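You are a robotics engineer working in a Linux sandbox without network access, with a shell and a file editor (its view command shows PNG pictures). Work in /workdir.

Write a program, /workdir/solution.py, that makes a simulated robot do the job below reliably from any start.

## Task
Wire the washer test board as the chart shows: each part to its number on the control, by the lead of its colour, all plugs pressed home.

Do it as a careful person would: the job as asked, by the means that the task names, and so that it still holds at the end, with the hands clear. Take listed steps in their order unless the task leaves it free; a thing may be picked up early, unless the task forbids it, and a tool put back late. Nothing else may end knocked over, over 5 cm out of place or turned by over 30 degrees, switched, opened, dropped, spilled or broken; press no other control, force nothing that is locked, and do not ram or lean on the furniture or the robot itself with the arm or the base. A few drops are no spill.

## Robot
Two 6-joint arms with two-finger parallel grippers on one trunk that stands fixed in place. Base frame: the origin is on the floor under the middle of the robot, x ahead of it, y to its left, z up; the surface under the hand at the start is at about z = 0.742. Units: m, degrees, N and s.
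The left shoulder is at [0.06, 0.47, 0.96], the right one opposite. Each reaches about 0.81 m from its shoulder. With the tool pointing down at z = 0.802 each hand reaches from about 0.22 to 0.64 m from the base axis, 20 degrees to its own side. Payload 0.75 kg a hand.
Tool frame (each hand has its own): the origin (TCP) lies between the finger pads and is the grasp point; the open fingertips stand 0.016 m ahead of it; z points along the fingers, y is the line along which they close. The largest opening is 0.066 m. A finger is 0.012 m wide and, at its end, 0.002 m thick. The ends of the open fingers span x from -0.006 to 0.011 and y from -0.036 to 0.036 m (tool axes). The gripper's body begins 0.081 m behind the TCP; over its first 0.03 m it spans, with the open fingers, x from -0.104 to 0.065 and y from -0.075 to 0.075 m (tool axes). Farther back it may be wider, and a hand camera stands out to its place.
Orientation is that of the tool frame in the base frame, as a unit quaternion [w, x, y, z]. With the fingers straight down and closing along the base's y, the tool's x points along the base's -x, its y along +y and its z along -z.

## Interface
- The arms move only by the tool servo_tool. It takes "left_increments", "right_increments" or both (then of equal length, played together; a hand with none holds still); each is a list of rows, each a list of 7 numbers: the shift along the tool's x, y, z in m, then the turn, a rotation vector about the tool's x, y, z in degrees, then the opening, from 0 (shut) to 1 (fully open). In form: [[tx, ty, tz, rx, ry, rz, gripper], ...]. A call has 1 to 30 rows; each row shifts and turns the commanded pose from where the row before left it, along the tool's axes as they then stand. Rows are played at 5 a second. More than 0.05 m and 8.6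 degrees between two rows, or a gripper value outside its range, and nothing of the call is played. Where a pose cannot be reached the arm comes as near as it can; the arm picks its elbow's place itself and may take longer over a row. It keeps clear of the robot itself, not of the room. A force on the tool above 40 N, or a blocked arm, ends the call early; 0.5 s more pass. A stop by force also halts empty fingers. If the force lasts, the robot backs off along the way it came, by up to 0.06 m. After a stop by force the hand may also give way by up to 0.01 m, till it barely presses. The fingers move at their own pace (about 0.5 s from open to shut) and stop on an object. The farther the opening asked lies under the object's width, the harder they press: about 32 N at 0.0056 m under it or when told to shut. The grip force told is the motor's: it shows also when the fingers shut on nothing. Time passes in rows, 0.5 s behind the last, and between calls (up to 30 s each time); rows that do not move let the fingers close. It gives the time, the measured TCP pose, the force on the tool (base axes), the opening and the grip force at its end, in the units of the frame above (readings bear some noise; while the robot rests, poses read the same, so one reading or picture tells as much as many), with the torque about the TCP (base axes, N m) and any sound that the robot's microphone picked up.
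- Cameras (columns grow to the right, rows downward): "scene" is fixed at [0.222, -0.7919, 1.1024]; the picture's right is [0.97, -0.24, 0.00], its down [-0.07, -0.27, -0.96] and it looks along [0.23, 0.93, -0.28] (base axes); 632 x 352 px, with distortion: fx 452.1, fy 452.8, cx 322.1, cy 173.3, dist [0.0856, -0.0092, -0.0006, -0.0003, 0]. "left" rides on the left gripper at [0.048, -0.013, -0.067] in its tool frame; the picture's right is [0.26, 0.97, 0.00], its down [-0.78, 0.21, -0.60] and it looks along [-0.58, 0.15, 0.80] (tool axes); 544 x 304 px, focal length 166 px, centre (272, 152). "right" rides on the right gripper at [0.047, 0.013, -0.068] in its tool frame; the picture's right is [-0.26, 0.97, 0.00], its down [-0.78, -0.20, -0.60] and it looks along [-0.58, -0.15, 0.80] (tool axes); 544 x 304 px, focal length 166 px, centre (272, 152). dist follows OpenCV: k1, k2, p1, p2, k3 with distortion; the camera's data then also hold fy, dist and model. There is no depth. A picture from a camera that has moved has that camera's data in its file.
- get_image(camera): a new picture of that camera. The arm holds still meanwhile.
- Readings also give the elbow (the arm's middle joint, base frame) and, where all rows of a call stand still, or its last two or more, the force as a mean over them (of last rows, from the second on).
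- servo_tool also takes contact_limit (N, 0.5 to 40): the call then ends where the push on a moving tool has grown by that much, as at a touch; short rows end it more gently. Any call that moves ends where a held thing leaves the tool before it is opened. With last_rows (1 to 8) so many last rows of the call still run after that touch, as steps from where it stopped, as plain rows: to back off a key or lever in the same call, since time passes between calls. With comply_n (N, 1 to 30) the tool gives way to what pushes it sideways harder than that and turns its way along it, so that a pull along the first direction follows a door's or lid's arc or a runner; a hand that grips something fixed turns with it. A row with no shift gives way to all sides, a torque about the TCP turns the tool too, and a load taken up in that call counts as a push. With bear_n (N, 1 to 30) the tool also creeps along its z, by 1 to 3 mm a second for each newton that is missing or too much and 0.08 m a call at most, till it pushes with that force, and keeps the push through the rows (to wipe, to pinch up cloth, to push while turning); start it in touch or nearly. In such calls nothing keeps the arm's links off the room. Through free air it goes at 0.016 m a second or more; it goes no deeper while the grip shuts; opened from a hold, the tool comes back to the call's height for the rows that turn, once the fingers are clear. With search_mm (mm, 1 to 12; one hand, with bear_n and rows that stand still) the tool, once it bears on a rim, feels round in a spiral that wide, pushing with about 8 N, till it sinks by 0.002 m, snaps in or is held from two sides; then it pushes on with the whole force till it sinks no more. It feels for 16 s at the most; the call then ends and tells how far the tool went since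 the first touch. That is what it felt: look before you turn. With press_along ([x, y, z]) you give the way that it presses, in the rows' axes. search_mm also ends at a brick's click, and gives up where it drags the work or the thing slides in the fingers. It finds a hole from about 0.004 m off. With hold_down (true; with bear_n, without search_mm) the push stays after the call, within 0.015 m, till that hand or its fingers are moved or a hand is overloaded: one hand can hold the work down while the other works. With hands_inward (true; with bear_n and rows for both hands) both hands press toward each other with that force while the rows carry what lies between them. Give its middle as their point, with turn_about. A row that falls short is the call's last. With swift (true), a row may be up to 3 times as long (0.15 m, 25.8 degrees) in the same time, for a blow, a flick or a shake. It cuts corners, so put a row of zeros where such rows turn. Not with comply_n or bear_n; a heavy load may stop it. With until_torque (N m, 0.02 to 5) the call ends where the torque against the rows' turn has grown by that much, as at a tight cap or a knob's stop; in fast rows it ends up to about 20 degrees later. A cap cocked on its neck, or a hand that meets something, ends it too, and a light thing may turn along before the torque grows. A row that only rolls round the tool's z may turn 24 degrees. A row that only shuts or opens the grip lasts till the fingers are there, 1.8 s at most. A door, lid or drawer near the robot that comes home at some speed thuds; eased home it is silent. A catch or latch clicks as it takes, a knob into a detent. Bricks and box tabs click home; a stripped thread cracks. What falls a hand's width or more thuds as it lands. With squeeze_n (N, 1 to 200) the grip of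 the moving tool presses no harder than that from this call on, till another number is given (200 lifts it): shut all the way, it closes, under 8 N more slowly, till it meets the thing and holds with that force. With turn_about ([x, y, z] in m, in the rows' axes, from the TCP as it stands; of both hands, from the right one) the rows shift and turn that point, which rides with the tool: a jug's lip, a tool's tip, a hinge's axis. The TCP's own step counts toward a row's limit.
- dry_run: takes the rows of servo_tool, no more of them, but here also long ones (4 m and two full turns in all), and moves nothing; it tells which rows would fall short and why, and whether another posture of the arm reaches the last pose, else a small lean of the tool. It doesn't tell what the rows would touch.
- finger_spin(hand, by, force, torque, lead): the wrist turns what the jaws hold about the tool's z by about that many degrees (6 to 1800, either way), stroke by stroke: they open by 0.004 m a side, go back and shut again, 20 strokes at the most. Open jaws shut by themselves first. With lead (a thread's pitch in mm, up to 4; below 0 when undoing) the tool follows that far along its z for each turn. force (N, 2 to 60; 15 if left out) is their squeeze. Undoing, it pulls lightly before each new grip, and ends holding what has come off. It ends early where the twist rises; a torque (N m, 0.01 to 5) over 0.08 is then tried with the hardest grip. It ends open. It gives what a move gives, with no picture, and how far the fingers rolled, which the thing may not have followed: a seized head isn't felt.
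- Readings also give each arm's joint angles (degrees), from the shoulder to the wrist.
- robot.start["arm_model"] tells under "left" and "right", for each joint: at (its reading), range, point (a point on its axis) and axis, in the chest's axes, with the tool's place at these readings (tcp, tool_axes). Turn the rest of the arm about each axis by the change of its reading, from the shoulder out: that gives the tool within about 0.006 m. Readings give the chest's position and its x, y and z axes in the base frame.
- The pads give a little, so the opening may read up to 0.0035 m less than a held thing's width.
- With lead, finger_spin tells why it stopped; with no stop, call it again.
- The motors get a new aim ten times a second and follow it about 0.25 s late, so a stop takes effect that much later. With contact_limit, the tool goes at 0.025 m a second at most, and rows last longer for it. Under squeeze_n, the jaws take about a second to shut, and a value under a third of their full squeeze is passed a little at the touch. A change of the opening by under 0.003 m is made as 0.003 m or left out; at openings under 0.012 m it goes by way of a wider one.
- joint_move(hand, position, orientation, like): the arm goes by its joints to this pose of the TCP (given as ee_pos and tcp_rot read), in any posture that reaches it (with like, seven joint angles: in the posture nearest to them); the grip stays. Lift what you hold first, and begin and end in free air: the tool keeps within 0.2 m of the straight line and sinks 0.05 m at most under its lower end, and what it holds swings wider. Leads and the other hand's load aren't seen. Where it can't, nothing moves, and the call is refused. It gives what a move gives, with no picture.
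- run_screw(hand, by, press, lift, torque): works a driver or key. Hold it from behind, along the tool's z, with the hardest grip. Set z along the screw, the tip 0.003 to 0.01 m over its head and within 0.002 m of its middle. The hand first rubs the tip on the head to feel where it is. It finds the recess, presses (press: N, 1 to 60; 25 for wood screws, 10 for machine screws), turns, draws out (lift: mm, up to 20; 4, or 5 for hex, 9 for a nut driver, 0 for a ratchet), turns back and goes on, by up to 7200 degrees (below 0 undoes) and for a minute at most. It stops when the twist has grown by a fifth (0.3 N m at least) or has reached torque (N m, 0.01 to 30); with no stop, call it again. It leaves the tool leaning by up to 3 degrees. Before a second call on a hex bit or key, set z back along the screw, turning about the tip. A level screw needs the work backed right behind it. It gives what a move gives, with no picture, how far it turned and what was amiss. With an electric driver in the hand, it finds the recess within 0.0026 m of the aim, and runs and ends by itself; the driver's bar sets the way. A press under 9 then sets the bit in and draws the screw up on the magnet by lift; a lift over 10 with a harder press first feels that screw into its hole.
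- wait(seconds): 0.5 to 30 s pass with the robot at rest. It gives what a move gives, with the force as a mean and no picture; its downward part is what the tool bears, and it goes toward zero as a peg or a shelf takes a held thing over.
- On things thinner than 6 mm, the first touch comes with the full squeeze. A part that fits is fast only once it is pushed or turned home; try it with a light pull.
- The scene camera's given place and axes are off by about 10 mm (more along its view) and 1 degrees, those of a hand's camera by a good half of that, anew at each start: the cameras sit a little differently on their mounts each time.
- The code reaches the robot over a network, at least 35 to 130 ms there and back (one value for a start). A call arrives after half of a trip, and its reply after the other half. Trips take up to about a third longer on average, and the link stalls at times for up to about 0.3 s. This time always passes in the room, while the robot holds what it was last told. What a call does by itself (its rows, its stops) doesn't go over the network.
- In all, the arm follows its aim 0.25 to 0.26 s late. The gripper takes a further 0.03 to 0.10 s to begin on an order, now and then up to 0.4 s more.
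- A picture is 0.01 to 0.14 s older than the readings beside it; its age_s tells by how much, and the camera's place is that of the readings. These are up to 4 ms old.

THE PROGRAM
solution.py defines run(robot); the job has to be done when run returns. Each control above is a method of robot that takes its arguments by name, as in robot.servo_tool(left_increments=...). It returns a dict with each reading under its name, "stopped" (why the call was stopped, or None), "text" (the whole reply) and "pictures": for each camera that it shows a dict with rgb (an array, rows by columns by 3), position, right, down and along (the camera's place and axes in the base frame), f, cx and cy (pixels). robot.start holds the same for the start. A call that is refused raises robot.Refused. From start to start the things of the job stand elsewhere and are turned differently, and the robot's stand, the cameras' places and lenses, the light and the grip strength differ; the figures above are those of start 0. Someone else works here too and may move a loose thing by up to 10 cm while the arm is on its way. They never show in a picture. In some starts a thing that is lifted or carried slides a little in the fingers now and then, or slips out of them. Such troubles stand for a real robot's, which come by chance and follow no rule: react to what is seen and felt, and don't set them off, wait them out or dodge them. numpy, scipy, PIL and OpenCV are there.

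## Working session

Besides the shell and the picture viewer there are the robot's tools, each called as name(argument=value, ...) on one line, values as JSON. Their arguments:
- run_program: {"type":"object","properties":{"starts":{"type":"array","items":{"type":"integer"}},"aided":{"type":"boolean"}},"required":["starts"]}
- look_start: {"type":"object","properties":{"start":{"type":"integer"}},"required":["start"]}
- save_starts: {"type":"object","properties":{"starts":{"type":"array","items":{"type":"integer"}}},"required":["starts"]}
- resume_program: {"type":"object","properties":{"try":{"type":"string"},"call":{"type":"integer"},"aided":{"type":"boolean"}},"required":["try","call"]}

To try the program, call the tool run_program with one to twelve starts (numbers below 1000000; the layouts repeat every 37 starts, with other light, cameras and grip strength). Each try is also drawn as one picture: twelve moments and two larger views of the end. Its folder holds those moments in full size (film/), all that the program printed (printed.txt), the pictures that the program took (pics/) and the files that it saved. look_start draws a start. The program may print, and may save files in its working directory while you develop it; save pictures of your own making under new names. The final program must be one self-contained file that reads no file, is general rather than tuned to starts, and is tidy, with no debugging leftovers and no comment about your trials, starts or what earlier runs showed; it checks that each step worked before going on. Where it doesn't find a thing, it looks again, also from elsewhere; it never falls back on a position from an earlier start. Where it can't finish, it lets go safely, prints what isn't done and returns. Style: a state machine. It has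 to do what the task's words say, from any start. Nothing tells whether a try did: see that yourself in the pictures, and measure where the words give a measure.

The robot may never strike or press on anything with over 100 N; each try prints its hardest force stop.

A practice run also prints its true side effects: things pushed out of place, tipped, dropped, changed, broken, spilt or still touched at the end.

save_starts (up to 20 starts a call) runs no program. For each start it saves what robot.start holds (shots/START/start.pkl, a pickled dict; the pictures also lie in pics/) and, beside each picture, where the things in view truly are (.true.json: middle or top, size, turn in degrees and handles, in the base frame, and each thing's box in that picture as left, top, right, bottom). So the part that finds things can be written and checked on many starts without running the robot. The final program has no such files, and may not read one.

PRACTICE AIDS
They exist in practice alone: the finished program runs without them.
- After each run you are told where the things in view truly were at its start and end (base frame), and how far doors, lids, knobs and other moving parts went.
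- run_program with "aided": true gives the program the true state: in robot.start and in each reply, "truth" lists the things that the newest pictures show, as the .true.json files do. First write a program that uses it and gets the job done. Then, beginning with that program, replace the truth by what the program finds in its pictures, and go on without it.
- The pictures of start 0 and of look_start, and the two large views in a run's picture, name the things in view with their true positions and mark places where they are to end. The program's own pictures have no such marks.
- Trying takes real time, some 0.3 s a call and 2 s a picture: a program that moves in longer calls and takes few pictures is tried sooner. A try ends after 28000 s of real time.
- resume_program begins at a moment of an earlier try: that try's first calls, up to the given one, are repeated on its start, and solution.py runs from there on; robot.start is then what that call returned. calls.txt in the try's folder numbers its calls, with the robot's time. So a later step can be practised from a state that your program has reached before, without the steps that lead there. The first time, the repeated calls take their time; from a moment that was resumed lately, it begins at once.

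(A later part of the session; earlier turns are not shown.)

View /workdir/view/p1.png

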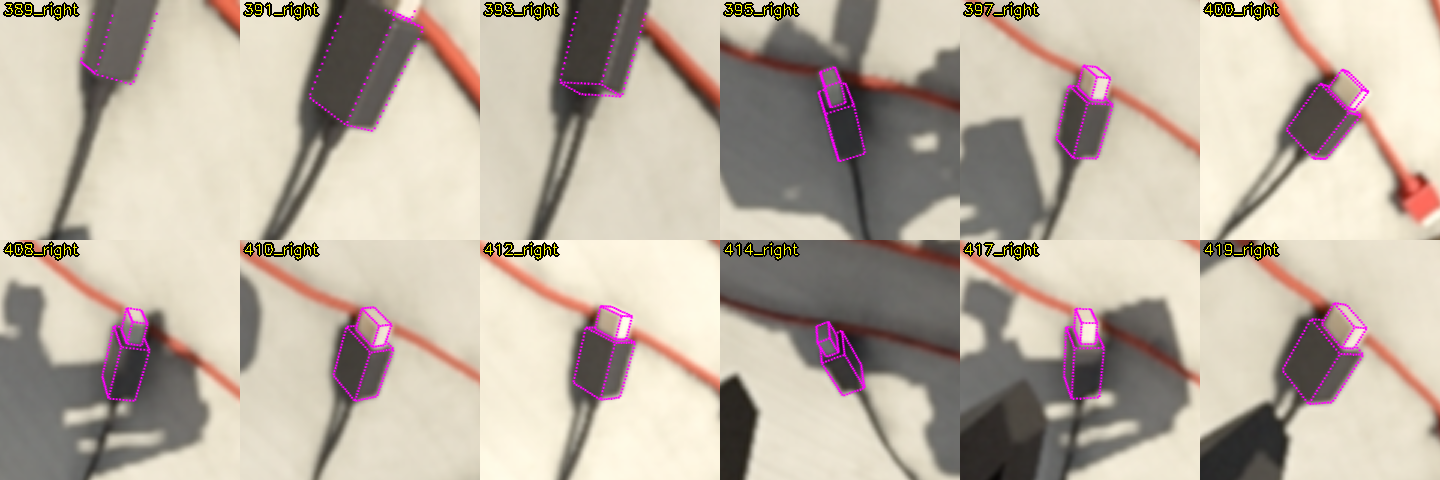

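```bash
cd /workdir; wc -l src/*.py; cat src/80_job.py
```

```text
   93 src/10_geometry.py
   67 src/15_kinematics.py
  139 src/20_edges.py
   92 src/30_camera.py
   73 src/40_board.py
   55 src/45_rig.py
  159 src/50_arms.py
  162 src/60_plugs.py
  198 src/70_planner.py
  639 src/80_job.py
 1677 total


# ---------------------------------------------------------------- the job

# The chart: the parts from left to right, each with its lead's colour and its number on the control.
CHART = (("coin drop", "yellow", 2), ("door lock", "red", 1), ("water valve", "blue", 4),
         ("level switch", "green", 5), ("drain pump", "black", 3))
SOCKETS = {colour: ((0, y), (CONTROL_X, CONTROL_YS[number - 1])) for y, (_, colour, number) in zip(PART_YS, CHART)}
ORDER = ("green", "blue", "black", "red", "yellow")
OPEN, WIDE_OPEN = 0.032, 0.044
SLACK, TAUT = 0.2, 0.22
MOST_TRIES = 7
SURE, POSSIBLE, FAINT = 0.62, 0.48, 0.33
# Yaw, tilt and lean of a hand that looks onto a spot.
VIEW_ANGLES = ((-70, 0, 17), (-70, 20, 0), (-70, 0, -17), (-50, 15, 20), (-70, -5, 0), (-90, 15, -20))
# Ways for a hand to leave the work: a roll, then a step ahead and to the left with the fingers raised.
EXITS = ((0, 0, 0, 0), (-55, 0, 0, 0), (55, 0, 0, 0), (-115, 0, -0.02, 0), (115, 0, 0.02, 0), (0, 0.04, 0, 30))


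class Job:
    """The state machine: each state is a method that returns the next one."""

    def __init__(self, robot):
        self.rig, self.seated, self.begun, self.snapped = Rig(), set(), set(), set()
        self.arms = Arms(robot, self.rig)
        self.plan = Planner(self.arms, self.seated)
        self.loose = {colour: [] for colour in SOCKETS}
        self.tries = {socket: 0 for pair in SOCKETS.values() for socket in pair}
        self.views, self.turns, self.misses, self.low = [], [], [], {}
        self.bearings, self.angles = itertools.cycle((0, 180, 90, -90)), itertools.cycle(VIEW_ANGLES)
        self.passes = self.mishaps = self.inspections = 0
        self.disturbed = False
        self.colour = self.socket = self.inserter = None
        self.plug = self.anchor = self.holder = self.held = None

    # Moving about

    def on_board(self, x, y, z):
        return carry(self.rig.board, np.array([[x, y, z]]) * MM)[0]

    def rest_pose(self, hand):
        return tool_pose([0.3, 0.38 * SIDE[hand], 1.02])

    def aloft(self, hand):
        return self.arms.pose(hand)[2, 3] > self.rig.board[2, 3] + 0.05

    def go(self, goals, pace=1.0):
        """Travel to poses, rising first and sinking last where they lie low."""
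        routes = {}
        for hand, goal in goals.items():
            ends = (self.arms.pose(hand), goal)
            level = 0.785 + min(0.13, 0.02 + 0.5 * apart(*ends)[0])
            routes[hand] = [self.plan.ease(hand, shift((level - end[2, 3]) * Z) @ end)
                            for end in ends if end[2, 3] < level - 0.02] + [goal]
        self.arms.move(routes, pace)

    def rest(self, *hands):
        goals = {hand: self.rest_pose(hand) for hand in hands}
        goals = {hand: pose for hand, pose in goals.items() if apart(self.arms.pose(hand), pose)[0] > 0.05}
        if goals:
            self.go(goals)

    def withdraw(self, hand, exits):
        """Rise gently from the work; where a lead has caught on the hand, sink back and slip out another way."""
        start = self.low[hand]
        for force, (roll, x, y, tilt) in itertools.product((20, 27), exits):
            dodges = [self.plan.ease(hand, shift([x, y, rise]) @ start @ turn(Y, -tilt), leeway, 6)
                      for rise, leeway in ((0.01, 0.003), (0.15, 0.01))]
            joints = self.rig.joints(hand, np.array([start, *dodges]))
            joints[:, 5] -= SIDE[hand] * roll
            route = [start, *self.rig.tool(hand, np.clip(joints, *JOINT_LIMITS))]
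            try:
                self.arms.move({hand: route}, contact_limit=force)
                break
            except Mishap:
                note("snagged", force, roll, tilt, place(self.arms.pose(hand) - start) / MM, mmdeg(inverse(start) @ self.arms.pose(hand))[3:])  #D
                self.disturbed = True
                self.arms.move({hand: start}, 0.6)

    # Looking

    def look_from(self, hand, wish, *leeway):
        self.go({hand: self.plan.ease(hand, wish, *leeway)})
        return self.arms.look(hand)

    def scan(self, spot):
        """Three views onto a spot, by the nearer hand; over the board it stays above the leads' arches."""
        hand = "left" if spot[1] > 0 else "right"
        self.rest(OTHER[hand])
        self.arms.opening[hand] = FULL_GAP
        distance = 0.2 - 0.07 * ramp(abs((spot - place(self.rig.board)) @ self.rig.board[:3, 1]), 0.13, 0.22)
        stand_off = shift(distance * np.array([0.2, 0, -1]))
        return [self.look_from(hand, tool_pose(spot, yaw * SIDE[hand], tilt) @ turn(X, lean), 0.02, 15, stand_off)
                for yaw, tilt, lean in itertools.islice(self.angles, 3)]

    def first_sight(self, hand):
        """Find where the camera sits on this hand, and with it the board."""
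        arms, rig, views = self.arms, self.rig, [self.arms.look(hand)]
        told = inverse(forward(hand, views[0].joints)) @ views[0].told_pose
        for x, y in ((0.3, 0.2), (0.37, 0.05), (0.42, -0.05), (0.32, 0), (0.42, 0.14), (0.34, -0.1)):
            arms.move({hand: tool_pose([x, y * SIDE[hand], 1.03])})
            views.append(arms.look(hand))
            if len(views) > 2:
                rig.mount[hand], share = fit_mount(views, told)
                view = arms.look(hand)
                seen = share > 0.6 and rig.learn(view, find_board(view))
                note("mount", hand, share, seen)  #D
                if seen:
                    return
                del rig.mount[hand]
        raise Mishap("the board was not found")

    def loose_plugs(self, views, colour):
        """The poses of the loose plugs of this colour that the views show best, and how sure that is."""
        found = [locate_plug(views_of(views, place(guess)) or views, colour, guess)
                 for guess in plug_guesses(views, colour, self.rig.board, self.plan.likely)]
        if not found:
            return [], 0
        poses, sureness = (np.array(part) for part in zip(*found))
        sureness -= 0.3 * (1 - self.plan.likely(place(poses)))
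        sureness -= 0.04 * self.failures(poses, 0.015)
        note("seen", colour, *[np.r_[place(inverse(self.rig.board) @ p) / MM, s * 100] for p, s in zip(poses, sureness)])  #D
        plugs = []
        for index in np.argsort(-sureness)[:(sureness > min(SURE, sureness.max()) - 0.08).sum()]:
            if all(norm(place(poses[index] - other)) > 0.016 for other in plugs):
                plugs.append(poses[index])
        return plugs[:2 - len(self.seated.intersection(SOCKETS[colour]))], sureness.max()

    # Holding

    def stations(self):
        return {self.inserter: Planner.REAR, OTHER[self.inserter]: Planner.FRONT}

    def failures(self, poses, radius):
        """How often a pick has failed this near to each pose."""
        return sum(norm(place(poses) - miss) < radius for miss in self.misses)

    def straddle(self, hand, pose, plug):
        """Bring the fingers down on both sides of a plug; where a neighbour is in the way, from behind or ahead."""
        arms, along = self.arms, unit(plug[:3, 2] * [1, 1, 0])
        station = (carry(pose, PAD[None])[0] - place(plug)) @ along
        arms.move({hand: backed(pose, 0.014)}, 0.4)
        lag = arms.lag(hand)
        for offset in (0, -0.022 - station, 0.026 - station):
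            start = shift(offset * along) @ pose
            if offset:
                arms.move({hand: backed(np.array([pose, start]), 0.02)}, 0.4, lag)
            arms.move({hand: start}, 0.3, lag)
            arms.settle(hand, start, pose[:3, 1])
            note("straddle", offset, place(inverse(arms.pose(hand)) @ start) / MM)  #D
            if place(inverse(arms.pose(hand)) @ start)[2] < 6 * MM:
                if offset:
                    arms.move({hand: pose}, 0.15)
                    arms.settle(hand, pose, pose[:3, 1])
                if arms.force(hand)[2] > 11:
                    note("eased", arms.force(hand))  #D
                    arms.move({hand: arms.pose(hand)}, 0.3, lag)
                return True
        return False

    def held_pose(self):
        if not self.arms.grips(self.holder):
            raise Mishap("the plug has slipped out")
        return self.arms.pose(self.holder) @ self.held

    def measure_held(self, hands):
        """Look at the held plug with these hands' cameras and correct its pose in the grip; gives the views."""
        self.held_pose()
        views = [self.arms.look(hand) for hand in hands]
        expected = squared_up(self.held, self.arms.gap(self.holder))
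        held, fit = fit_held(views, self.colour, self.arms.pose(self.holder), expected)
        note("held", *hands, fit.share, fit.met, place(held)[::2] / MM, grip_angle(held), "moved", grip_roll(held), (place(held) - place(self.held))[::2] / MM, grip_angle(held) - grip_angle(self.held))  #D
        shot("held", views, self.arms.pose(self.holder) @ held)  #D
        if fit.share > 0.33:
            self.held = squared_up(held, self.arms.gap(self.holder))
        elif len(hands) > 1:
            raise Mishap("the plug is not to be seen between the fingers")
        return views

    def shut_on(self, hand, plug, kinds):
        """Shut a hand on a plug at this pose; False unless the gap tells of one of these kinds of grip."""
        held = inverse(self.arms.pose(hand)) @ plug
        self.arms.grip(hand, 0)
        self.low.clear()
        note("shut", hand, self.arms.gap(hand) / MM, place(held) / MM, grip_angle(held), grip_roll(held))  #D
        if grip_kind(self.arms.gap(hand)) not in kinds:
            return False
        self.holder, self.held = hand, squared_up(held, self.arms.gap(hand))
        return True

    def let_go(self, hand, distance=0.05):
        """Open a hand and take it away: backward in free air, upward from the work."""
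        self.arms.grip(hand, max(OPEN, self.arms.opening[hand]))
        if hand == self.holder:
            self.holder = None
        if self.aloft(hand):
            self.arms.move({hand: backed(self.arms.pose(hand), distance)}, 0.6)
        else:
            self.low[hand] = shift(0.025 * Z) @ self.arms.pose(hand)
            self.withdraw(hand, EXITS)

    def ready(self):
        """Whether the plug is held so that it can be pressed home: by its rear, and at a good angle."""
        pads = grip_place(self.held)
        grips = np.array([inverse(self.held), self.plan.insertion(self.socket)[1]])
        cost, least = self.plan.pressing(self.holder, self.socket, grips)
        return (self.arms.gap(self.holder) > 14 * MM and norm(pads[:2]) < 5.5 and pads[2] < 4
                and 5 < grip_angle(self.held) < 72 and cost < least + 8)

    def rank(self, socket):
        """Of a lead's sockets the one farther to its hand's side comes first: the other end is to lie out there."""
        return 0.3 * socket[0] - SIDE[self.plan.insertion(socket)[0]] * socket[1]

    def root(self):
        """Where the lead is plugged in already, if it is."""
        sockets = self.seated.intersection(SOCKETS[self.colour])
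        return self.on_board(*sockets.pop(), 30) if sockets else None

    def free_spot(self, aside):
        """A place on the table this far (mm) to the holder's side, in easy reach and clear of the other leads."""
        spots = np.array([self.on_board(x, SIDE[self.holder] * aside, TABLE_Z) for x in range(-20, 101, 20)])
        others = [plug for colour in SOCKETS if colour != self.colour for plug in self.loose[colour]]
        room = norm(spots[:, None] - np.reshape(others, (-1, 3))).min(1, initial=0.1)
        away, stretch = norm(spots - self.on_board(*self.socket, 0)), norm(spots - SHOULDER[self.holder])
        return spots[(room - 0.3 * away - 4 * np.maximum(0, stretch - 0.5) ** 2).argmax()]

    # Plugging in

    def depth(self, leeway=6 * MM):
        """How far the held plug's tip lies below the socket's mouth; beside the mouth it counts as above it."""
        miss = carry(inverse(self.plan.socket_pose(self.socket)) @ self.held_pose(), TIP * [Z] * MM)[0] - TIP * Z * MM
        return miss[2] if norm(miss[:2]) < leeway else -2 * MM

    def skim(self, lag):
        """Set the tip down on a bare spot beside the mouth and run it across, pushing a lead out of the way."""
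        arms, hand = self.arms, self.holder
        pose = self.plan.socket_pose(self.socket) @ inverse(self.held)
        for bearing in itertools.islice(self.bearings, 4):
            way = turn(Z, heading(place(pose) - SHOULDER[hand]) + bearing)[:3, 0]
            start = shift(-0.016 * way) @ pose
            arms.move({hand: shift(0.015 * Z) @ [arms.pose(hand), start]}, 0.3, lag)
            arms.bear(hand, shift(-2 * MM * Z) @ start, 1, lag)
            note("skim", bearing, mmdeg(inverse(self.plan.socket_pose(self.socket)) @ self.held_pose())[:3])  #D
            if arms.pose(hand)[2, 3] < pose[2, 3] + 1.5 * MM:
                break
        for length in (-0.008, 0.004, 0.018):
            arms.move({hand: shift(length * way - MM * Z) @ pose}, 0.1, lag)
            note("   to", mmdeg(inverse(self.plan.socket_pose(self.socket)) @ self.held_pose())[:3])  #D
        arms.move({hand: shift([0.015 * way + 2 * MM * Z, 2 * MM * Z]) @ pose}, 0.3, lag)

    def touch_down(self, lag):
        """Lower the tip onto the mouth, clearing leads away that it meets; gives the pose to press from and the lag."""
        arms, hand = self.arms, self.holder
        pose = self.plan.socket_pose(self.socket, -3 * MM) @ inverse(self.held)
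        for attempt in range(4):
            if attempt:
                self.skim(lag)
            arms.settle(hand, shift((5 if attempt else 6) * MM * Z) @ pose, Z)
            note("hover", mmdeg(inverse(self.plan.socket_pose(self.socket)) @ arms.pose(hand) @ self.held), arms.joints(hand))  #D
            settled = arms.lag(hand)
            arms.bear(hand, pose, 2, settled)
            note("pressed", 2, "snap" in arms.sounds, mmdeg(inverse(self.plan.socket_pose(self.socket)) @ self.held_pose()), np.array(arms.reply[hand + "_contact_force"]))  #D
            if self.depth(4 * MM) > -1.5 * MM:
                break
        return pose, settled

    def feel_in(self, pose, lag):
        """Work the plug's tip into the mouth, feeling for it if need be; gives the pose to press from."""
        arms, hand = self.arms, self.holder
        for wiggles in (0, 5):
            if self.depth() < 3 * MM:
                arms.bear(hand, pose, 9, lag, wiggles)
                note("pressed", 9, "snap" in arms.sounds, mmdeg(inverse(self.plan.socket_pose(self.socket)) @ self.held_pose()), np.array(arms.reply[hand + "_contact_force"]))  #D
        if self.depth() > 2.3 * MM:
            return pose
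        arms.bear(hand, pose, 0, lag)
        arms.search(hand)
        note("pressed", 9, "search", "snap" in arms.sounds, mmdeg(inverse(self.plan.socket_pose(self.socket)) @ self.held_pose()), np.array(arms.reply[hand + "_contact_force"]))  #D
< truncated lines 291-362 >
...       views.append(self.look_from(hand, rig.board @ wish))
                rig.learn(views[-1], doubt=4)
            note("survey", hand, len(rig.sightings[hand]))  #D
            self.rest(hand)
        for view in views:
            view.pose = rig.tool(view.hand, view.joints) @ rig.mount[view.hand]
        for colour in SOCKETS:
            self.loose[colour] = [place(plug) for plug in self.loose_plugs(views, colour)[0]]
        return self.choose

    def choose(self):
        """Take up the next empty socket, of each lead the outer one first."""
        if "pop" in self.arms.sounds:
            return self.inspect
        for most in (3, MOST_TRIES):
            for colour in ORDER:
                for socket in sorted(SOCKETS[colour], key=self.rank):
                    if socket not in self.seated and self.tries[socket] < most:
                        self.tries[socket] += 1
                        self.colour, self.socket, self.inserter = colour, socket, self.plan.insertion(socket)[0]
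                        self.passes, self.mishaps, self.disturbed = 0, 0, True
                        note("=====", colour, socket, self.inserter)  #D
                        return self.check if socket in self.begun else self.find
        return self.inspect if self.disturbed and self.inspections < 5 else self.finish

    def find(self):
        """Look for the lead's loose plugs, first where they were last seen, and choose one."""
        spots = [self.on_board(x, y, TABLE_Z) for x, y in lattice((-30, 140), (-290, -90, 90, 290))]
        last = np.mean(self.loose[self.colour] or spots[:1], 0)
        hunches, finds = [(0.4 - 0.2 * norm(spot - last), spot) for spot in (last, *spots)], []
        while hunches and len(finds) < 20:
            spot = max(hunches, key=lambda hunch: hunch[0])[1]
            views = self.scan(spot)
            plugs, sureness = self.loose_plugs(views, self.colour)
            finds.append((sureness, spot, plugs, views))
            if sureness > SURE and min(norm(place(plug) - spot) for plug in plugs) < 0.08:
                break
            if sureness > FAINT:
                hunches.append((sureness, place(plugs[0])))
            hunches = [hunch for hunch in hunches if all(norm(hunch[1] - find[1]) > 0.035 for find in finds)]
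        sureness, _, plugs, self.views = max(finds, key=lambda find: find[0])
        if sureness < POSSIBLE:
            return self.choose
        plugs.sort(key=lambda plug: self.plan.pick(plug, self.stations())[0] + 8 * self.failures(plug, 0.012))
        self.plug, self.loose[self.colour] = plugs[0], [place(plug) for plug in plugs]
        self.anchor = self.root()
        if len(plugs) > 1 and norm(place(plugs[1]) - self.on_board(*self.socket, 0)) < SLACK:
            self.anchor = place(plugs[1])
        return self.pick

    def pick(self):
        """Close in on the plug, looking on the way, and grip it."""
        arms, plug = self.arms, self.plug
        cost, hand, pose = self.plan.pick(plug, self.stations(), whim=4 * self.failures(plug, 0.018))
        self.misses.append(place(plug))
        self.rest(OTHER[hand])
        arms.opening[hand] = WIDE_OPEN
        for distance in (0.07, 0.025):
            if cost > UNREACHABLE:
                return self.choose
            if distance > 0.05:
                self.go({hand: backed(pose, distance)})
            else:
                arms.move({hand: backed(pose, distance)}, 0.6)
            self.views = [arms.look(hand), *self.views[:3]]
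            plug, sureness = locate_plug(self.views, self.colour, plug)
            shot("pick", self.views[:1], plug)  #D
            cost, hand, pose = self.plan.pick(plug, {hand: self.stations()[hand]}, pose)
            note("pick", hand, sureness, cost, place(inverse(self.rig.board) @ plug) / MM, plug[2, :3] / DEG, mmdeg(inverse(plug) @ pose)[3:])  #D
            if sureness < POSSIBLE:
                return self.choose
        arms.opening[hand] = (2 * np.abs(pose[:3, 1] @ plug[:3, :3]) @ BODY + 9) * MM
        askew = 8 < abs(grip_roll(inverse(pose) @ plug)) < 75
        if self.straddle(hand, pose, plug) and self.shut_on(hand, plug, ["narrow", "wide"] + ["across"] * int(askew)):
            return self.lift
        self.let_go(hand)
        return self.choose

    def lift(self):
        """Raise the plug and see how it sits between the fingers."""
        self.arms.move({self.holder: backed(self.arms.pose(self.holder), 0.06)}, 0.5)
        self.measure_held([self.holder])
        self.misses.pop()
        return self.meet

    def meet(self):
        """Bring the plug to where the hands can pass it on till the inserter has it by its rear, tip forward."""
        arms, hand = self.arms, self.holder
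        lifted = np.array([0.4, 0.12 * SIDE[hand], self.rig.board[2, 3] + 0.48])
        anchor, reach = (lifted, 0.06) if self.anchor is None else (self.anchor, SLACK)
        cost, plug, turns = self.plan.handover(hand, self.held, self.socket, anchor, reach, self.passes)
        self.passes += 1
        if cost > UNREACHABLE or self.passes > 4:
            note("no handover")  #D
            return self.put_down
        note("meet", cost, place(inverse(self.rig.board) @ plug) / MM, plug[2, :3], norm(place(plug) - anchor), *[self.rig.joints(h, plug @ g) for h, g in [(self.holder, inverse(self.held))] + turns])  #D
        self.plug, self.turns = plug, list(turns)
        pose = plug @ inverse(self.held)
        way = place(pose - arms.pose(hand))
        rise = shift(max(0, way[2]) * 0.4 * Z + 0.3 * way) @ arms.pose(hand)
        arms.move({hand: [self.plan.ease(hand, rise, angle=30), pose]}, 0.8)
        return self.hand_over

    def hand_over(self):
        """The free hand takes the plug; where it shuts on the other's fingers, it tries farther from them."""
        arms, giver = self.arms, self.holder
        hand, grip = self.turns.pop(0)

        def goal(spacing=0.0):
            plug = self.held_pose()
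            plug = plug @ turn(Z, 0 if plug[:3, 0] @ self.plug[:3, 0] > 0 else 180)
            return plug @ shift(-np.sign(grip[2, 2]) * spacing * Z) @ grip

        arms.opening[hand] = WIDE_OPEN
        distance, angle = apart(arms.pose(hand), goal())
        route = [backed(goal(), 0.03)]
        if distance > 0.12 or angle > 70:
            route = [backed(arms.pose(hand), 0.04)] * int(distance < 0.12) + [backed(goal(), 0.09)] + route
        arms.move({hand: route})
        kinds = [("wide", "across", "narrow")[np.digitize(abs(grip_roll(inverse(grip))), (15, 75))]]
        for attempt, spacing in enumerate(np.array([1.5 * ("across" in kinds), 2, 4, 0]) * MM):
            self.measure_held(HANDS)
            pose = goal(spacing)
            arms.move({hand: pose}, 0.3)
            if arms.settle(hand, pose, pose[:3, 1]) and apart(pose, goal(spacing))[0] < 5 * MM:
                if self.shut_on(hand, self.held_pose(), kinds if attempt < 3 else ("narrow", "wide")):
                    break
            arms.grip(hand, WIDE_OPEN)
            arms.move({hand: backed(goal(), 0.03)}, 0.5)
        else:
            raise Mishap("the other hand got no hold of the plug")
        self.let_go(giver)
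        if self.turns:
            return self.hand_over
        self.measure_held(HANDS)
        arms.move({giver: [backed(arms.pose(giver), 0.05), self.rest_pose(giver)]})
        return self.carry if self.ready() else self.meet

    def carry(self):
        """Bring the plug over its socket, laying a hanging end of the lead down beside the board."""
        arms, hand = self.arms, self.holder
        hover = self.plan.socket_pose(self.socket, 0.03) @ inverse(self.held)
        route = []
        if self.anchor is None:
            spot = self.free_spot(min(420, SIDE[hand] * self.socket[1] + 320))
            foot = self.on_board(*self.socket, TABLE_Z)
            self.anchor = foot + 0.18 * unit(spot - foot) + 0.03 * X
            arms.move({hand: [self.plan.ease(hand, shift(0.08 * Z) @ arms.pose(hand)),
                              self.plan.ease(hand, put(hover, spot + 0.4 * Z), 0.02, 40)]}, 0.6)
            arms.wait(6)
            route = [put(hover, spot + 0.15 * Z)]
        self.loose[self.colour] = [self.anchor]
        span = place(hover) - self.anchor
        route.append(shift(max(0.06, np.sqrt(max(0, TAUT ** 2 - norm(span[:2]) ** 2)) - span[2]) * Z) @ hover)
        arms.move({hand: [self.plan.ease(hand, pose, 0.015, 25) for pose in route]}, 0.6)
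        arms.wait(2)
        arms.move({hand: hover}, 0.4)
        return self.insert

    def insert(self):
        """Line the plug's tip up with the socket's mouth, clear of leads, and press it in."""
        arms, hand = self.arms, self.holder
        for attempt in range(4):
            view, = self.measure_held([hand])
            if not self.ready():
                break
            self.rig.learn(view)
            above, near, hover = (self.plan.socket_pose(self.socket, height) @ inverse(self.held)
                                  for height in (0.028, 0.012, 0.003))
            arms.move({hand: near}, 0.3)
            free_lag = arms.lag(hand)
            arms.move({hand: hover}, 0.3)
            self.begun.add(self.socket)
            self.snapped.discard(self.socket)
            pose, lag = self.touch_down(free_lag)
            self.press_home(self.feel_in(pose, lag), lag)
            if self.socket not in self.snapped:
                self.measure_held([hand])
            if self.socket in self.snapped or self.depth() > 3 * MM:
                return self.check
            arms.move({hand: above}, 0.3, free_lag)
            self.begun.remove(self.socket)
        return self.meet

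    def check(self):
        """Let the plug stand and see if it is home; else press anew, and pull it out if a lead is caught under it."""
        arms, hand, socket = self.arms, self.holder or self.inserter, self.socket
        for attempt in range(4):
            grip = self.plan.regrip(hand, socket)
            self.face_socket(hand, grip)
            gap = seat_gap(arms.look(hand), self.rig.board, socket)
            if gap is None:
                gap = 1.4 * MM if socket in self.snapped else 4.5 * MM
            if gap < (1.2 + 0.6 * attempt if socket in self.snapped else attempt - 2) * MM:
                self.seated.add(socket)
                break
            plug = self.plan.socket_pose(socket, gap - 9 * MM)
            lag = self.seize(hand, plug, grip)
            if not self.holder:
                self.loose[self.colour] = [place(plug)]
                break
            if attempt >= 3 - (socket in self.snapped) and self.passes < 5 and self.pull_out(plug @ grip, lag):
                self.passes += 1
                self.anchor = place(plug) - 0.1 * Z if self.root() is None else self.root()
                return self.carry
            self.press_home(plug @ grip, lag)
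        else:
            self.let_go(hand)
            return self.choose
        self.begun.remove(socket)
        self.let_go(hand)
        return self.choose

    def inspect(self):
        """Look at each seated plug; one that is gone or has come up is taken in hand again."""
        self.arms.sounds.discard("pop")
        self.disturbed, self.inspections = False, self.inspections + 1
        for hand in HANDS:
            self.rest(OTHER[hand])
            self.arms.opening[hand] = OPEN
            for socket in sorted(self.seated):
                inserter, grip = self.plan.insertion(socket)
                if inserter == hand and self.tries[socket] < MOST_TRIES:
                    wish = self.low[hand] = backed(self.plan.socket_pose(socket, 0.02) @ grip, 0.035)
                    self.go({hand: self.plan.ease(hand, shift(0.11 * Z) @ wish, 0.01, 8)})
                    gaps = (seat_gap(self.look_from(hand, wish @ turn(X, lean), 0.003), self.rig.board, socket)
                            for lean in (0, 12, -12))
                    if not any(gap is not None and gap < (1 + 0.2 * self.tries[socket]) * MM for gap in gaps):
                        self.seated.remove(socket)
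                        self.begun.add(socket)
                    self.withdraw(hand, EXITS)
        note("inspected", len(self.seated))  #D
        return self.choose

    def recover(self):
        """After a mishap: clear the empty hands away, then go on with the held plug or look for it again."""
        self.mishaps, self.disturbed = self.mishaps + 1, True
        stop = self.arms.reply["stopped"] or ""
        if self.holder and (self.socket in self.begun or self.mishaps > 4 or not self.arms.grips(self.holder)):
            fallen = place(self.arms.pose(self.holder)) * [1, 1, 0] + self.on_board(0, 0, TABLE_Z) * Z
            self.holder, self.loose[self.colour] = None, [fallen]
        for hand in HANDS:
            if hand != self.holder and apart(self.arms.pose(hand), self.rest_pose(hand))[0] > 0.05:
                if hand in stop and hand in self.low and self.aloft(hand):
                    self.withdraw(hand, self.plan.random.permutation(EXITS[1:]))
                self.let_go(hand, 0.08)
                self.rest(hand)
        if self.holder:
            return self.meet if self.mishaps < 3 else self.put_down
        return self.choose if self.colour else self.survey

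    def put_down(self):
        """Lay the held plug beside the board, or on its bare middle if the lead is too short, to begin anew."""
        hand, spot, root = self.holder, self.free_spot(245), self.root()
        if root is not None and norm(spot - root) > 0.27:
            spot = self.on_board(55, -100 * SIDE[hand], BOARD_Z)
        self.rest(OTHER[hand])
        wish = tool_pose(spot + 0.05 * Z, heading(spot - SHOULDER[hand]), 20)
        self.go({hand: self.plan.ease(hand, wish, 0.01, 30)}, 0.6)
        self.let_go(hand)
        self.loose[self.colour] = [spot]
        return self.choose

    def finish(self):
        """End with both hands empty and clear of the work."""
        if self.holder:
            self.put_down()
        self.rest(*HANDS)

    def report(self):
        for part, colour, number in CHART:
            for socket, name in zip(SOCKETS[colour], (f"the {part}", f"control {number}")):
                if socket not in self.seated:
                    print(f"Not done: the {colour} lead is not plugged into {name}.")


def run(robot):
    job = Job(robot)
    state, mishaps = job.survey, 0
    state = resume(job, robot) or state  #D
    while state:
        snap(job, state.__name__)  #D
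        try:
            state = state()
        except (Mishap, robot.Refused) as mishap:
            print(f"In {state.__name__}: {mishap}")
            note("MISHAP", state.__name__, mishap)  #D
            mishaps += 1
            state = job.recover if mishaps < 20 else job.finish if mishaps < 24 else None
    job.report()
```

```bash
cd /workdir; cat src/70_planner.py; cat src/50_arms.py
```

```text
# ---------------------------------------------------------------- choosing grips and poses

HAND_CORNERS = np.array([(x, y * side, z) for side in (1, -1) for x, y, z in (
    (27, 42, -48), (-25, 42, -50), (66, 32, -62), (32, 75, -81), (-32, 75, -81), (-104, 30, -81),
    (-104, 30, -111), (45, 45, -200), (-45, 45, -200), (5, 32, -15))]) * MM
# Boxes (mm): the table, the board, the control and the parts in the board's frame; the robot's own deck.
FIXTURES = np.array([[(-900, -900, -900), (900, 900, TABLE_Z)], list(zip(BOARD_XS, BOARD_YS, (-90, BOARD_Z))),
                     [(103, -135, -90), (157, 135, 0)],
                     *([(-13, y - 15, -90), (13, y + 15, 0)] for y in PART_YS),
                     *([(-46, y - 22, -90), (-13, y + 22, 0)] for y in PART_YS)]) * MM
DECK = np.array([[(-900, -900, 0), (160, 900, 830)]]) * MM


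def grip_pose(angle, along, across=0.0):
    """A tool in the plug's frame, its pads at a place (mm), the plug's tip turned by angle to its camera."""
    return shift(np.array([across, 0, along]) * MM) @ turn(Y, -angle) @ shift(-PAD)


def grip_angle(held):
    return np.arctan2(held[0, 2], held[2, 2]) / DEG


def grip_place(held):
    """Where the pads lie in the plug's frame (mm)."""
    return carry(inverse(held), PAD[None])[0] / MM


def grip_roll(held):
    return wrap(np.arctan2(held[1, 0], held[1, 1]) / DEG, 180)


def grip_kind(gap):
    """How shut fingers hold a plug, by the gap between them."""
    return (None, "narrow", "wide", "across", None)[np.digitize(gap / MM, (8, 14, 18.4, 22.5))]


def squared_up(held, gap):
    """The pose of a plug in the tool's frame once the fingers have shut on it to this gap."""
    square, station = shift(place(held) * [1, 0, 1]) @ turn(Y, grip_angle(held)), grip_place(held)[2]
    by_its_tip = grip_kind(gap) == "narrow" and station > 7 and abs(grip_roll(held)) < 20
    if by_its_tip:
        return square @ shift(min(0, station - 17) * MM * Z)
    return square @ turn(Z, {"narrow": 90, "wide": 0}.get(grip_kind(gap), grip_roll(held)))


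def backed(poses, distance):
    return poses @ shift(-distance * Z)


def box_distance(points, boxes):
    """The signed distance of points from the nearest box."""
    beyond = np.maximum(boxes[:, 0] - points[..., None, :], points[..., None, :] - boxes[:, 1])
    return (norm(np.maximum(beyond, 0)) + np.minimum(beyond.max(-1), 0)).min(-1)


class Planner:
    """Weighs tool poses by how easily an arm takes them and how clear the hand stays."""

    # Where the pads take a plug (mm along it), and the cost of the weaker grip across its corners.
    FRONT, REAR, ACROSS = 11, -4, 6.5

    def __init__(self, arms, seated):
        self.arms, self.rig, self.seated = arms, arms.rig, seated
        self.random = np.random.RandomState(0)

    def socket_pose(self, socket, height=0.0):
        """The pose of a plug with its tip this high over the socket's mouth."""
        return self.rig.board @ shift(np.array([*socket, TIP[2]]) * MM + height * Z) @ turn(Y, 180)

    def boxes(self):
        plugs = [[(x - 9, y - 12, 0), (x + 9, y + 12, 36)] for x, y in self.seated]
        return np.vstack([FIXTURES, np.reshape(plugs, (-1, 2, 3)) * MM])

    def clearance(self, points):
        """The signed distance of points from the table, the board with all that is on it, and the deck."""
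        local = carry(inverse(self.rig.board), points)
        return np.minimum(box_distance(local, self.boxes()), box_distance(points, DECK))

    def buried(self, points):
        """How far points lie below the top of what is at or right beside them."""
        local, boxes = carry(inverse(self.rig.board), points)[..., None, :], self.boxes()
        beside = np.maximum(boxes[:, 0] - local, local - boxes[:, 1])[..., :2].max(-1)
        return ((boxes[:, 1, 2] - local[..., 2]) * ramp(beside, 2 * MM, 0)).max(-1)

    def likely(self, points):
        """How well each place suits a loose plug, which lies on something and not in it."""
        clearance = self.clearance(points)
        return ramp(clearance, -3 * MM, 3 * MM) - 0.25 * ramp(clearance, 8 * MM, 22 * MM)

    def effort(self, hand, poses, room=0.02):
        corners = carry(poses, HAND_CORNERS)
        local, free = carry(inverse(self.rig.board), corners), self.clearance(corners).min(-1)
        chart = np.max([0.205 + 0.4 * local[..., 2] - 0.9 * local[..., 0], np.abs(local[..., 1]) - 0.27,
                        local[..., 2] - 0.225], 0).min(-1)
        crowding = 4 * np.maximum(0, 1 - free / room) ** 2 + 2 * np.maximum(0, 1 - chart / 0.03)
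        return strain(self.rig.joints(hand, poses)) + crowding

    def ease(self, hand, wish, distance=0.03, angle=15, tool=np.eye(4)):
        """A pose that the arm takes easily, with the frame that bears the tool near the wished one."""
        spread = np.array([distance] * 3 + [angle * DEG] * 3)

        def score(values):
            return -self.effort(hand, wish @ twist(values) @ tool, 0.04) - norm(values / spread) ** 2

        return wish @ twist(climb(score, np.zeros((1, 6)), spread, rounds=10)[0][0]) @ tool

    def pressing(self, hand, socket, grips):
        """The cost of pressing a plug home by each grip; the shoulder needs room to bear down."""
        poses = self.socket_pose(socket) @ grips
        return self.effort(hand, poses) + (np.maximum(0, self.rig.joints(hand, poses)[..., 1] - 57) / 4) ** 2

    def insertion(self, socket):
        """The hand and the grip that suit a socket best: across the plug's corners only for a far one."""
        angles, rolls = lattice(np.arange(25, 63, 2.5), (0, 32, -32)).T
        grips = turn(Z, rolls) @ grip_pose(angles, self.REAR)
        costs = np.array([self.pressing(hand, socket, grips) - SIDE[hand] * socket[1] / 40 for hand in HANDS])
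        costs += ((angles - 30) / 18) ** 2 + self.ACROSS * (rolls != 0)
        hand, grip = np.unravel_index(costs.argmin(), costs.shape)
        return HANDS[hand], grips[grip]

    def regrip(self, hand, socket):
        """Some good grip on a plug that stands in its socket."""
        angles, rolls = lattice(np.arange(15, 63, 2.5), (0, 32, -32)).T
        grips = turn(Z, rolls) @ grip_pose(angles, self.REAR)
        costs = self.pressing(hand, socket, grips) + ((angles - 25) / 25) ** 2 + self.ACROSS * (rolls != 0)
        return grips[(costs + self.random.rand(len(costs))).argmin()]

    def pick(self, plug, stations, near=None, whim=0):
        """The cost, hand and tool pose for taking up a lying plug, each hand at its station along it."""
        upright = max((plug @ turn(Z, roll) for roll in range(0, 360, 90)), key=lambda pose: pose[2, 0])
        on_edge = abs(plug[2, 1]) > abs(plug[2, 0])
        upright = shift(np.clip(7.5 * MM - self.clearance(place(plug)[None])[0], -MM, 3 * MM) * Z) @ upright
        angle, lean, flip, rise = lattice(np.arange(37.5, 143, 7.5), np.arange(-40, 41, 5), (0, 180), (0, 3, 6)).T
        height, width = BODY[[1, 0]] if on_edge else BODY[:2]
        fingertips = lattice((-6, 11), (-width - 6.5, width + 6.5), [16]) * MM
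        options = []
        for hand, station in stations.items():
            pads = upright @ shift(station * MM * Z) @ turn(Z, lean) @ turn(Y, -angle)
            poses = shift(np.outer(rise + 0.12 * np.abs(lean), MM * Z)) @ pads @ turn(Z, flip) @ shift(-PAD)
            top_edges = carry(inverse(poses) @ upright, lattice([height], (-width, width), [station]) * MM)
            costs = (self.effort(hand, poses) + strain(self.rig.joints(hand, backed(poses, 0.04))) / 4
                     + (lean / 15) ** 2 + 20 * np.maximum(0, 0.8 + poses[:, 2, 2]) + (rise / (2 + 2 * on_edge)) ** 2
                     + 12 * ramp(self.buried(carry(poses, fingertips)).max(-1), 2 * MM, 11 * MM)
                     + 12 * ramp(top_edges[..., 2].max(-1), 11 * MM, 18 * MM))
            if station == self.FRONT:
                costs += ((angle - 110) / 20) ** 2 + UNREACHABLE * (angle < 90) + 3 * on_edge * (angle < 120)
            else:
                costs += ((angle - 80) / 30) ** 2 + flip / 150
            costs += whim * self.random.rand(len(costs)) if near is None else (apart(poses, near)[1] / 20) ** 2
            options.append((costs.min() + 2 * whim * self.random.rand(), hand, poses[costs.argmin()]))
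        return min(options, key=lambda option: option[0])

    def meeting(self, turns, last, anchor, reach):
        """The cost and plug pose that suit these turns of (hand, grip) and the way on to the last joints."""
        def score(values):
            poses, cost = twist(values), 0
            joints = [self.rig.joints(hand, poses @ grip) for hand, grip in turns]
            for hand, grip in turns:
                cost += self.effort(hand, poses @ grip, 0.11)
                cost += strain(self.rig.joints(hand, backed(poses @ grip, 0.06))) / 2
            cost += (norm(joints[0] - self.arms.joints(turns[0][0])) + norm(joints[-1] - last)) / 200
            cost += norm(joints[1] - self.arms.joints(turns[1][0])) / 400
            cost += sum((norm(again - joints[0]) / 120) ** 2 for again in joints[2:])
            cost += (np.maximum(0, norm(place(poses) - anchor) - reach) / 0.025) ** 2
            cost += (np.maximum(0, 0.3 - poses[:, 0, 3]) / 0.03) ** 2 + 4 * np.maximum(0, 0.2 - poses[:, 2, 2]) ** 2
            return -cost

        turned = Rotation.random(1200, random_state=self.random).as_rotvec()
        centre = anchor + unit(np.array([0.38, 0, 1.2]) - anchor) * reach
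        starts = np.c_[np.tile(centre, (len(turned), 1)), turned]
        starts = starts[np.argsort(-score(starts))[:4]]
        found, scores = climb(score, starts, np.array([0.03] * 3 + [0.2] * 3), rounds=8, brood=40)
        return -scores[0], twist(found[0])

    def handover(self, holder, held, socket, anchor, reach, whim):
        """Where to bring a held plug and the grips by which it gets ready; whim gives other ways a chance."""
        def facing(first, second):
            return first[:3, 2] @ second[:3, 2] < np.cos(108 * DEG)

        inserter, ready = self.insertion(socket)
        grip, helper, station = inverse(held), OTHER[inserter], grip_place(held)[2]
        at_wrong_end = station < 5 if holder == helper else station > 9
        if at_wrong_end:
            return np.inf, None, None
        last = self.rig.joints(inserter, self.socket_pose(socket) @ ready)
        rolls = turn(Z, np.arange(0, 360, 90))
        readies = rolls[::2] @ ready
        if holder == helper:
            ways = [[(inserter, ready)] for ready in readies if facing(grip, ready)]
            ways = ways or [[(inserter, rear)] for rear in rolls @ grip_pose(45, self.REAR) if facing(grip, rear)]
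        else:
            fronts = [*(rolls @ grip_pose(135, self.FRONT)), *(rolls @ grip_pose(165, self.FRONT))]
            ways = [[(helper, front), (inserter, ready)] for front in fronts
                    for ready in readies if facing(grip, front) and facing(front, ready)]
        plans = [(*self.meeting([(holder, grip), *way], last, anchor, reach), way) for way in ways]
        return min(plans, key=lambda plan: plan[0] + whim * self.random.rand(), default=(np.inf, None, None))


# ---------------------------------------------------------------- moving the arms

FULL_GAP = 0.066
# For each joint: how far friction keeps it from its aim (degrees), and its stiffness (N m a degree).
DEAD_BAND = np.array([0.28, 0.65, 0.42, 0.15, 0.12, 0.25])
STIFFNESS = np.array([0.75, 4.6, 4.0, 1.36, 0.65, 0.18])
SHOULDER_STOP = 67.8
WIGGLE = 0.8


class Mishap(Exception):
    """A step did not go as planned."""


def rows_needed(hand, path):
    """The share of a row that each step of a joint path takes at full speed."""
    poses = forward(hand, path)
    shifts, turns = apart(poses[:-1], poses[1:])
    return np.max([shifts / 0.048, turns / 8.4, np.abs(np.diff(path, axis=0)).max(1) / 11], 0) + 1e-6


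class Arms:
    """Moves the tools to true poses through servo_tool and keeps track of what each arm has been told."""

    def __init__(self, robot, rig):
        self.robot, self.rig, self.reply = robot, rig, robot.start
        self.aim = {hand: self.joints(hand) for hand in HANDS}
        self.slack = {hand: np.zeros(6) for hand in HANDS}
        self.opening = {hand: min(FULL_GAP, self.gap(hand)) for hand in HANDS}
        self.sounds = set()

    def joints(self, hand):
        joints = np.delete(np.array(self.reply[hand + "_joint angles"], float), 2)
        miss = self.reply[hand + "_ee_pos"] - place(forward(hand, joints))
        return joints + np.linalg.pinv(jacobian(hand, joints), 0.05) @ miss

    def pose(self, hand):
        return self.rig.tool(hand, self.joints(hand))

    def gap(self, hand):
        return self.reply[hand + "_finger_gap"]

    def force(self, hand):
        return np.array(self.reply[hand + "_contact_force"])

    def grips(self, hand):
        return self.opening[hand] == 0 and self.gap(hand) > 8 * MM

    def lag(self, hand):
        """How far the load keeps the joints from their aim."""
        return self.aim[hand] - self.slack[hand] - self.joints(hand)

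    def side_load(self, hand):
        """How far the level part of the force on the tool winds up the joints."""
        return self.force(hand)[:2] @ jacobian(hand, self.joints(hand))[:2] / DEG / STIFFNESS

    def listen(self, reply):
        for line in reply["text"].splitlines():
            self.sounds.update(sound for sound in ("snap", "pop") if line.startswith("heard") and sound in line)
        return reply

    def look(self, hand):
        picture = self.listen(self.robot.get_image(camera=hand))["pictures"][hand]
        view = View(picture, hand, self.joints(hand), self.gap(hand))
        view.index = len(SPY.log) - 1  #D
        if hand in self.rig.mount:
            view.pose = self.pose(hand) @ self.rig.mount[hand]
            if not self.grips(hand):
                view.mask_fingers(self.rig.mount[hand])
        return view

    def play(self, paths, **options):
        """One row for each entry of the hands' equally long joint paths; False if the call was stopped."""
        for first in range(0, len(next(iter(paths.values()))), 30):
            for hand, path in paths.items():
                part = np.array([self.aim[hand], *path[first:first + 30]])
                poses = forward(hand, part)
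                steps = untwist(inverse(poses[:-1]) @ poses[1:]) / [1, 1, 1, DEG, DEG, DEG]
                opening = float(self.opening[hand] / FULL_GAP)
                options[hand + "_increments"] = [row + [opening] for row in steps.round(8).tolist()]
                for step in np.diff(part, axis=0):
                    self.slack[hand] = np.clip(self.slack[hand] + step, -DEAD_BAND, DEAD_BAND)
                self.aim[hand] = part[-1]
            self.reply = self.listen(self.robot.servo_tool(**options))
            if self.reply["stopped"] or "out of reach" in self.reply["text"]:
                note("STOP", self.reply["stopped"] or "out of reach")  #D
                for hand in HANDS:
                    self.aim[hand], self.slack[hand] = self.joints(hand), np.zeros(6)
                return False
        return True

    def follow(self, routes, pace, **options):
        """Take the hands together through their joint waypoints, easing in and out."""
        marks = {hand: np.cumsum([0, *rows_needed(hand, route)]) for hand, route in routes.items()}
        for count in itertools.count(int(max(mark[-1] for mark in marks.values()) / pace) + 1):
            speeds = np.minimum(np.arange(1, count + 1), 3)
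            progress = np.cumsum([0, *np.minimum(speeds, speeds[::-1])])
            paths = {hand: np.array([np.interp(progress / progress[-1], mark / mark[-1], angle)
                                     for angle in routes[hand].T]).T for hand, mark in marks.items()}
            if all(rows_needed(hand, path).max() <= pace for hand, path in paths.items()):
                return self.play({hand: path[1:] for hand, path in paths.items()}, **options)

    def move(self, goals, pace=1.0, free_lag=None, **options):
        """Straight to each hand's pose, or through its list of poses, aiming past the joints' friction."""
        routes = {}
        for hand, poses in goals.items():
            now, lag, route = self.joints(hand), self.lag(hand) if free_lag is None else free_lag, [self.aim[hand]]
            for joints in self.rig.joints(hand, np.reshape(poses, (-1, 4, 4))):
                step, now = joints - now, joints
                lag = lag * np.exp(-(norm(step) / 40) ** 2)
                slack = np.where(np.abs(step) > 0.07, 0.9 * DEAD_BAND * np.sign(step), self.slack[hand] / 2)
                route.extend(straight(hand, route[-1], np.clip(joints + lag + slack, *JOINT_LIMITS)))
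            routes[hand] = np.array(route)
        if not self.follow(routes, pace, **options):
            raise Mishap(self.reply["stopped"] or "a pose was out of reach")

    def bear(self, hand, pose, force, lag, wiggles=0):
        """Wind up the soft joints till the tool, at this pose, presses straight down; then wiggle the wrist."""
        joints = self.rig.joints(hand, pose)
        sinking = self.rig.joints(hand, shift(-MM * Z) @ pose) - joints
        unloaded = joints + lag + 0.9 * DEAD_BAND * np.tanh(sinking / 0.03)
        winding = -jacobian(hand, joints)[2] / DEG / STIFFNESS
        aim = unloaded + winding * min(force, max(0, SHOULDER_STOP - unloaded[1]) / winding[1])
        swings = [(0, 0, 0, np.cos(phase), np.sin(phase), 0) for phase in np.arange(wiggles) * 150 * DEG]
        route = np.array([self.aim[hand], aim, *(aim + WIGGLE * np.array(swing) / STIFFNESS for swing in swings), aim])
        route[1:, 1] = np.minimum(route[1:, 1], SHOULDER_STOP)
        self.follow({hand: route}, 0.15)

    def search(self, hand):
        """Let the arm feel for a hole below the tool. If it finds none, a nudge into a stop brings its aim back."""
        aim, down = forward(hand, self.aim[hand]), -self.pose(hand)[2, :3]
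        if self.play({hand: [self.aim[hand]] * 4}, bear_n=9, search_mm=4, press_along=down.tolist()):
            self.play({hand: [solve(hand, shift(-3 * MM * Z) @ aim)]}, contact_limit=0.5)

    def settle(self, hand, pose, loose):
        """Correct the aim till the tool is at the pose, or blocked; a miss along the loose direction counts less."""
        corrections = np.zeros(3)
        for attempt in range(10):
            now, before = self.pose(hand), self.joints(hand)
            miss = place(now) - place(pose)
            corrections += miss
            if norm(miss - 0.6 * loose * (miss @ loose)) < (1 + 0.1 * attempt) * MM and apart(now, pose)[1] < 1.5:
                break
            if norm(miss) > 9 * MM or norm(corrections) > 18 * MM or norm(self.force(hand)) > 20:
                note("blocked", miss / MM)  #D
                return False
            self.move({hand: pose}, 0.3)
            went = self.joints(hand) - before
            self.slack[hand] = np.where(np.abs(went) > 0.12, DEAD_BAND * np.sign(went), self.slack[hand])
        return True

    def grip(self, hand, gap):
        self.opening[hand] = gap
        self.play({hand: [self.aim[hand]] * 2})

    def wait(self, seconds):
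        self.reply = self.listen(self.robot.wait(seconds=seconds))
```

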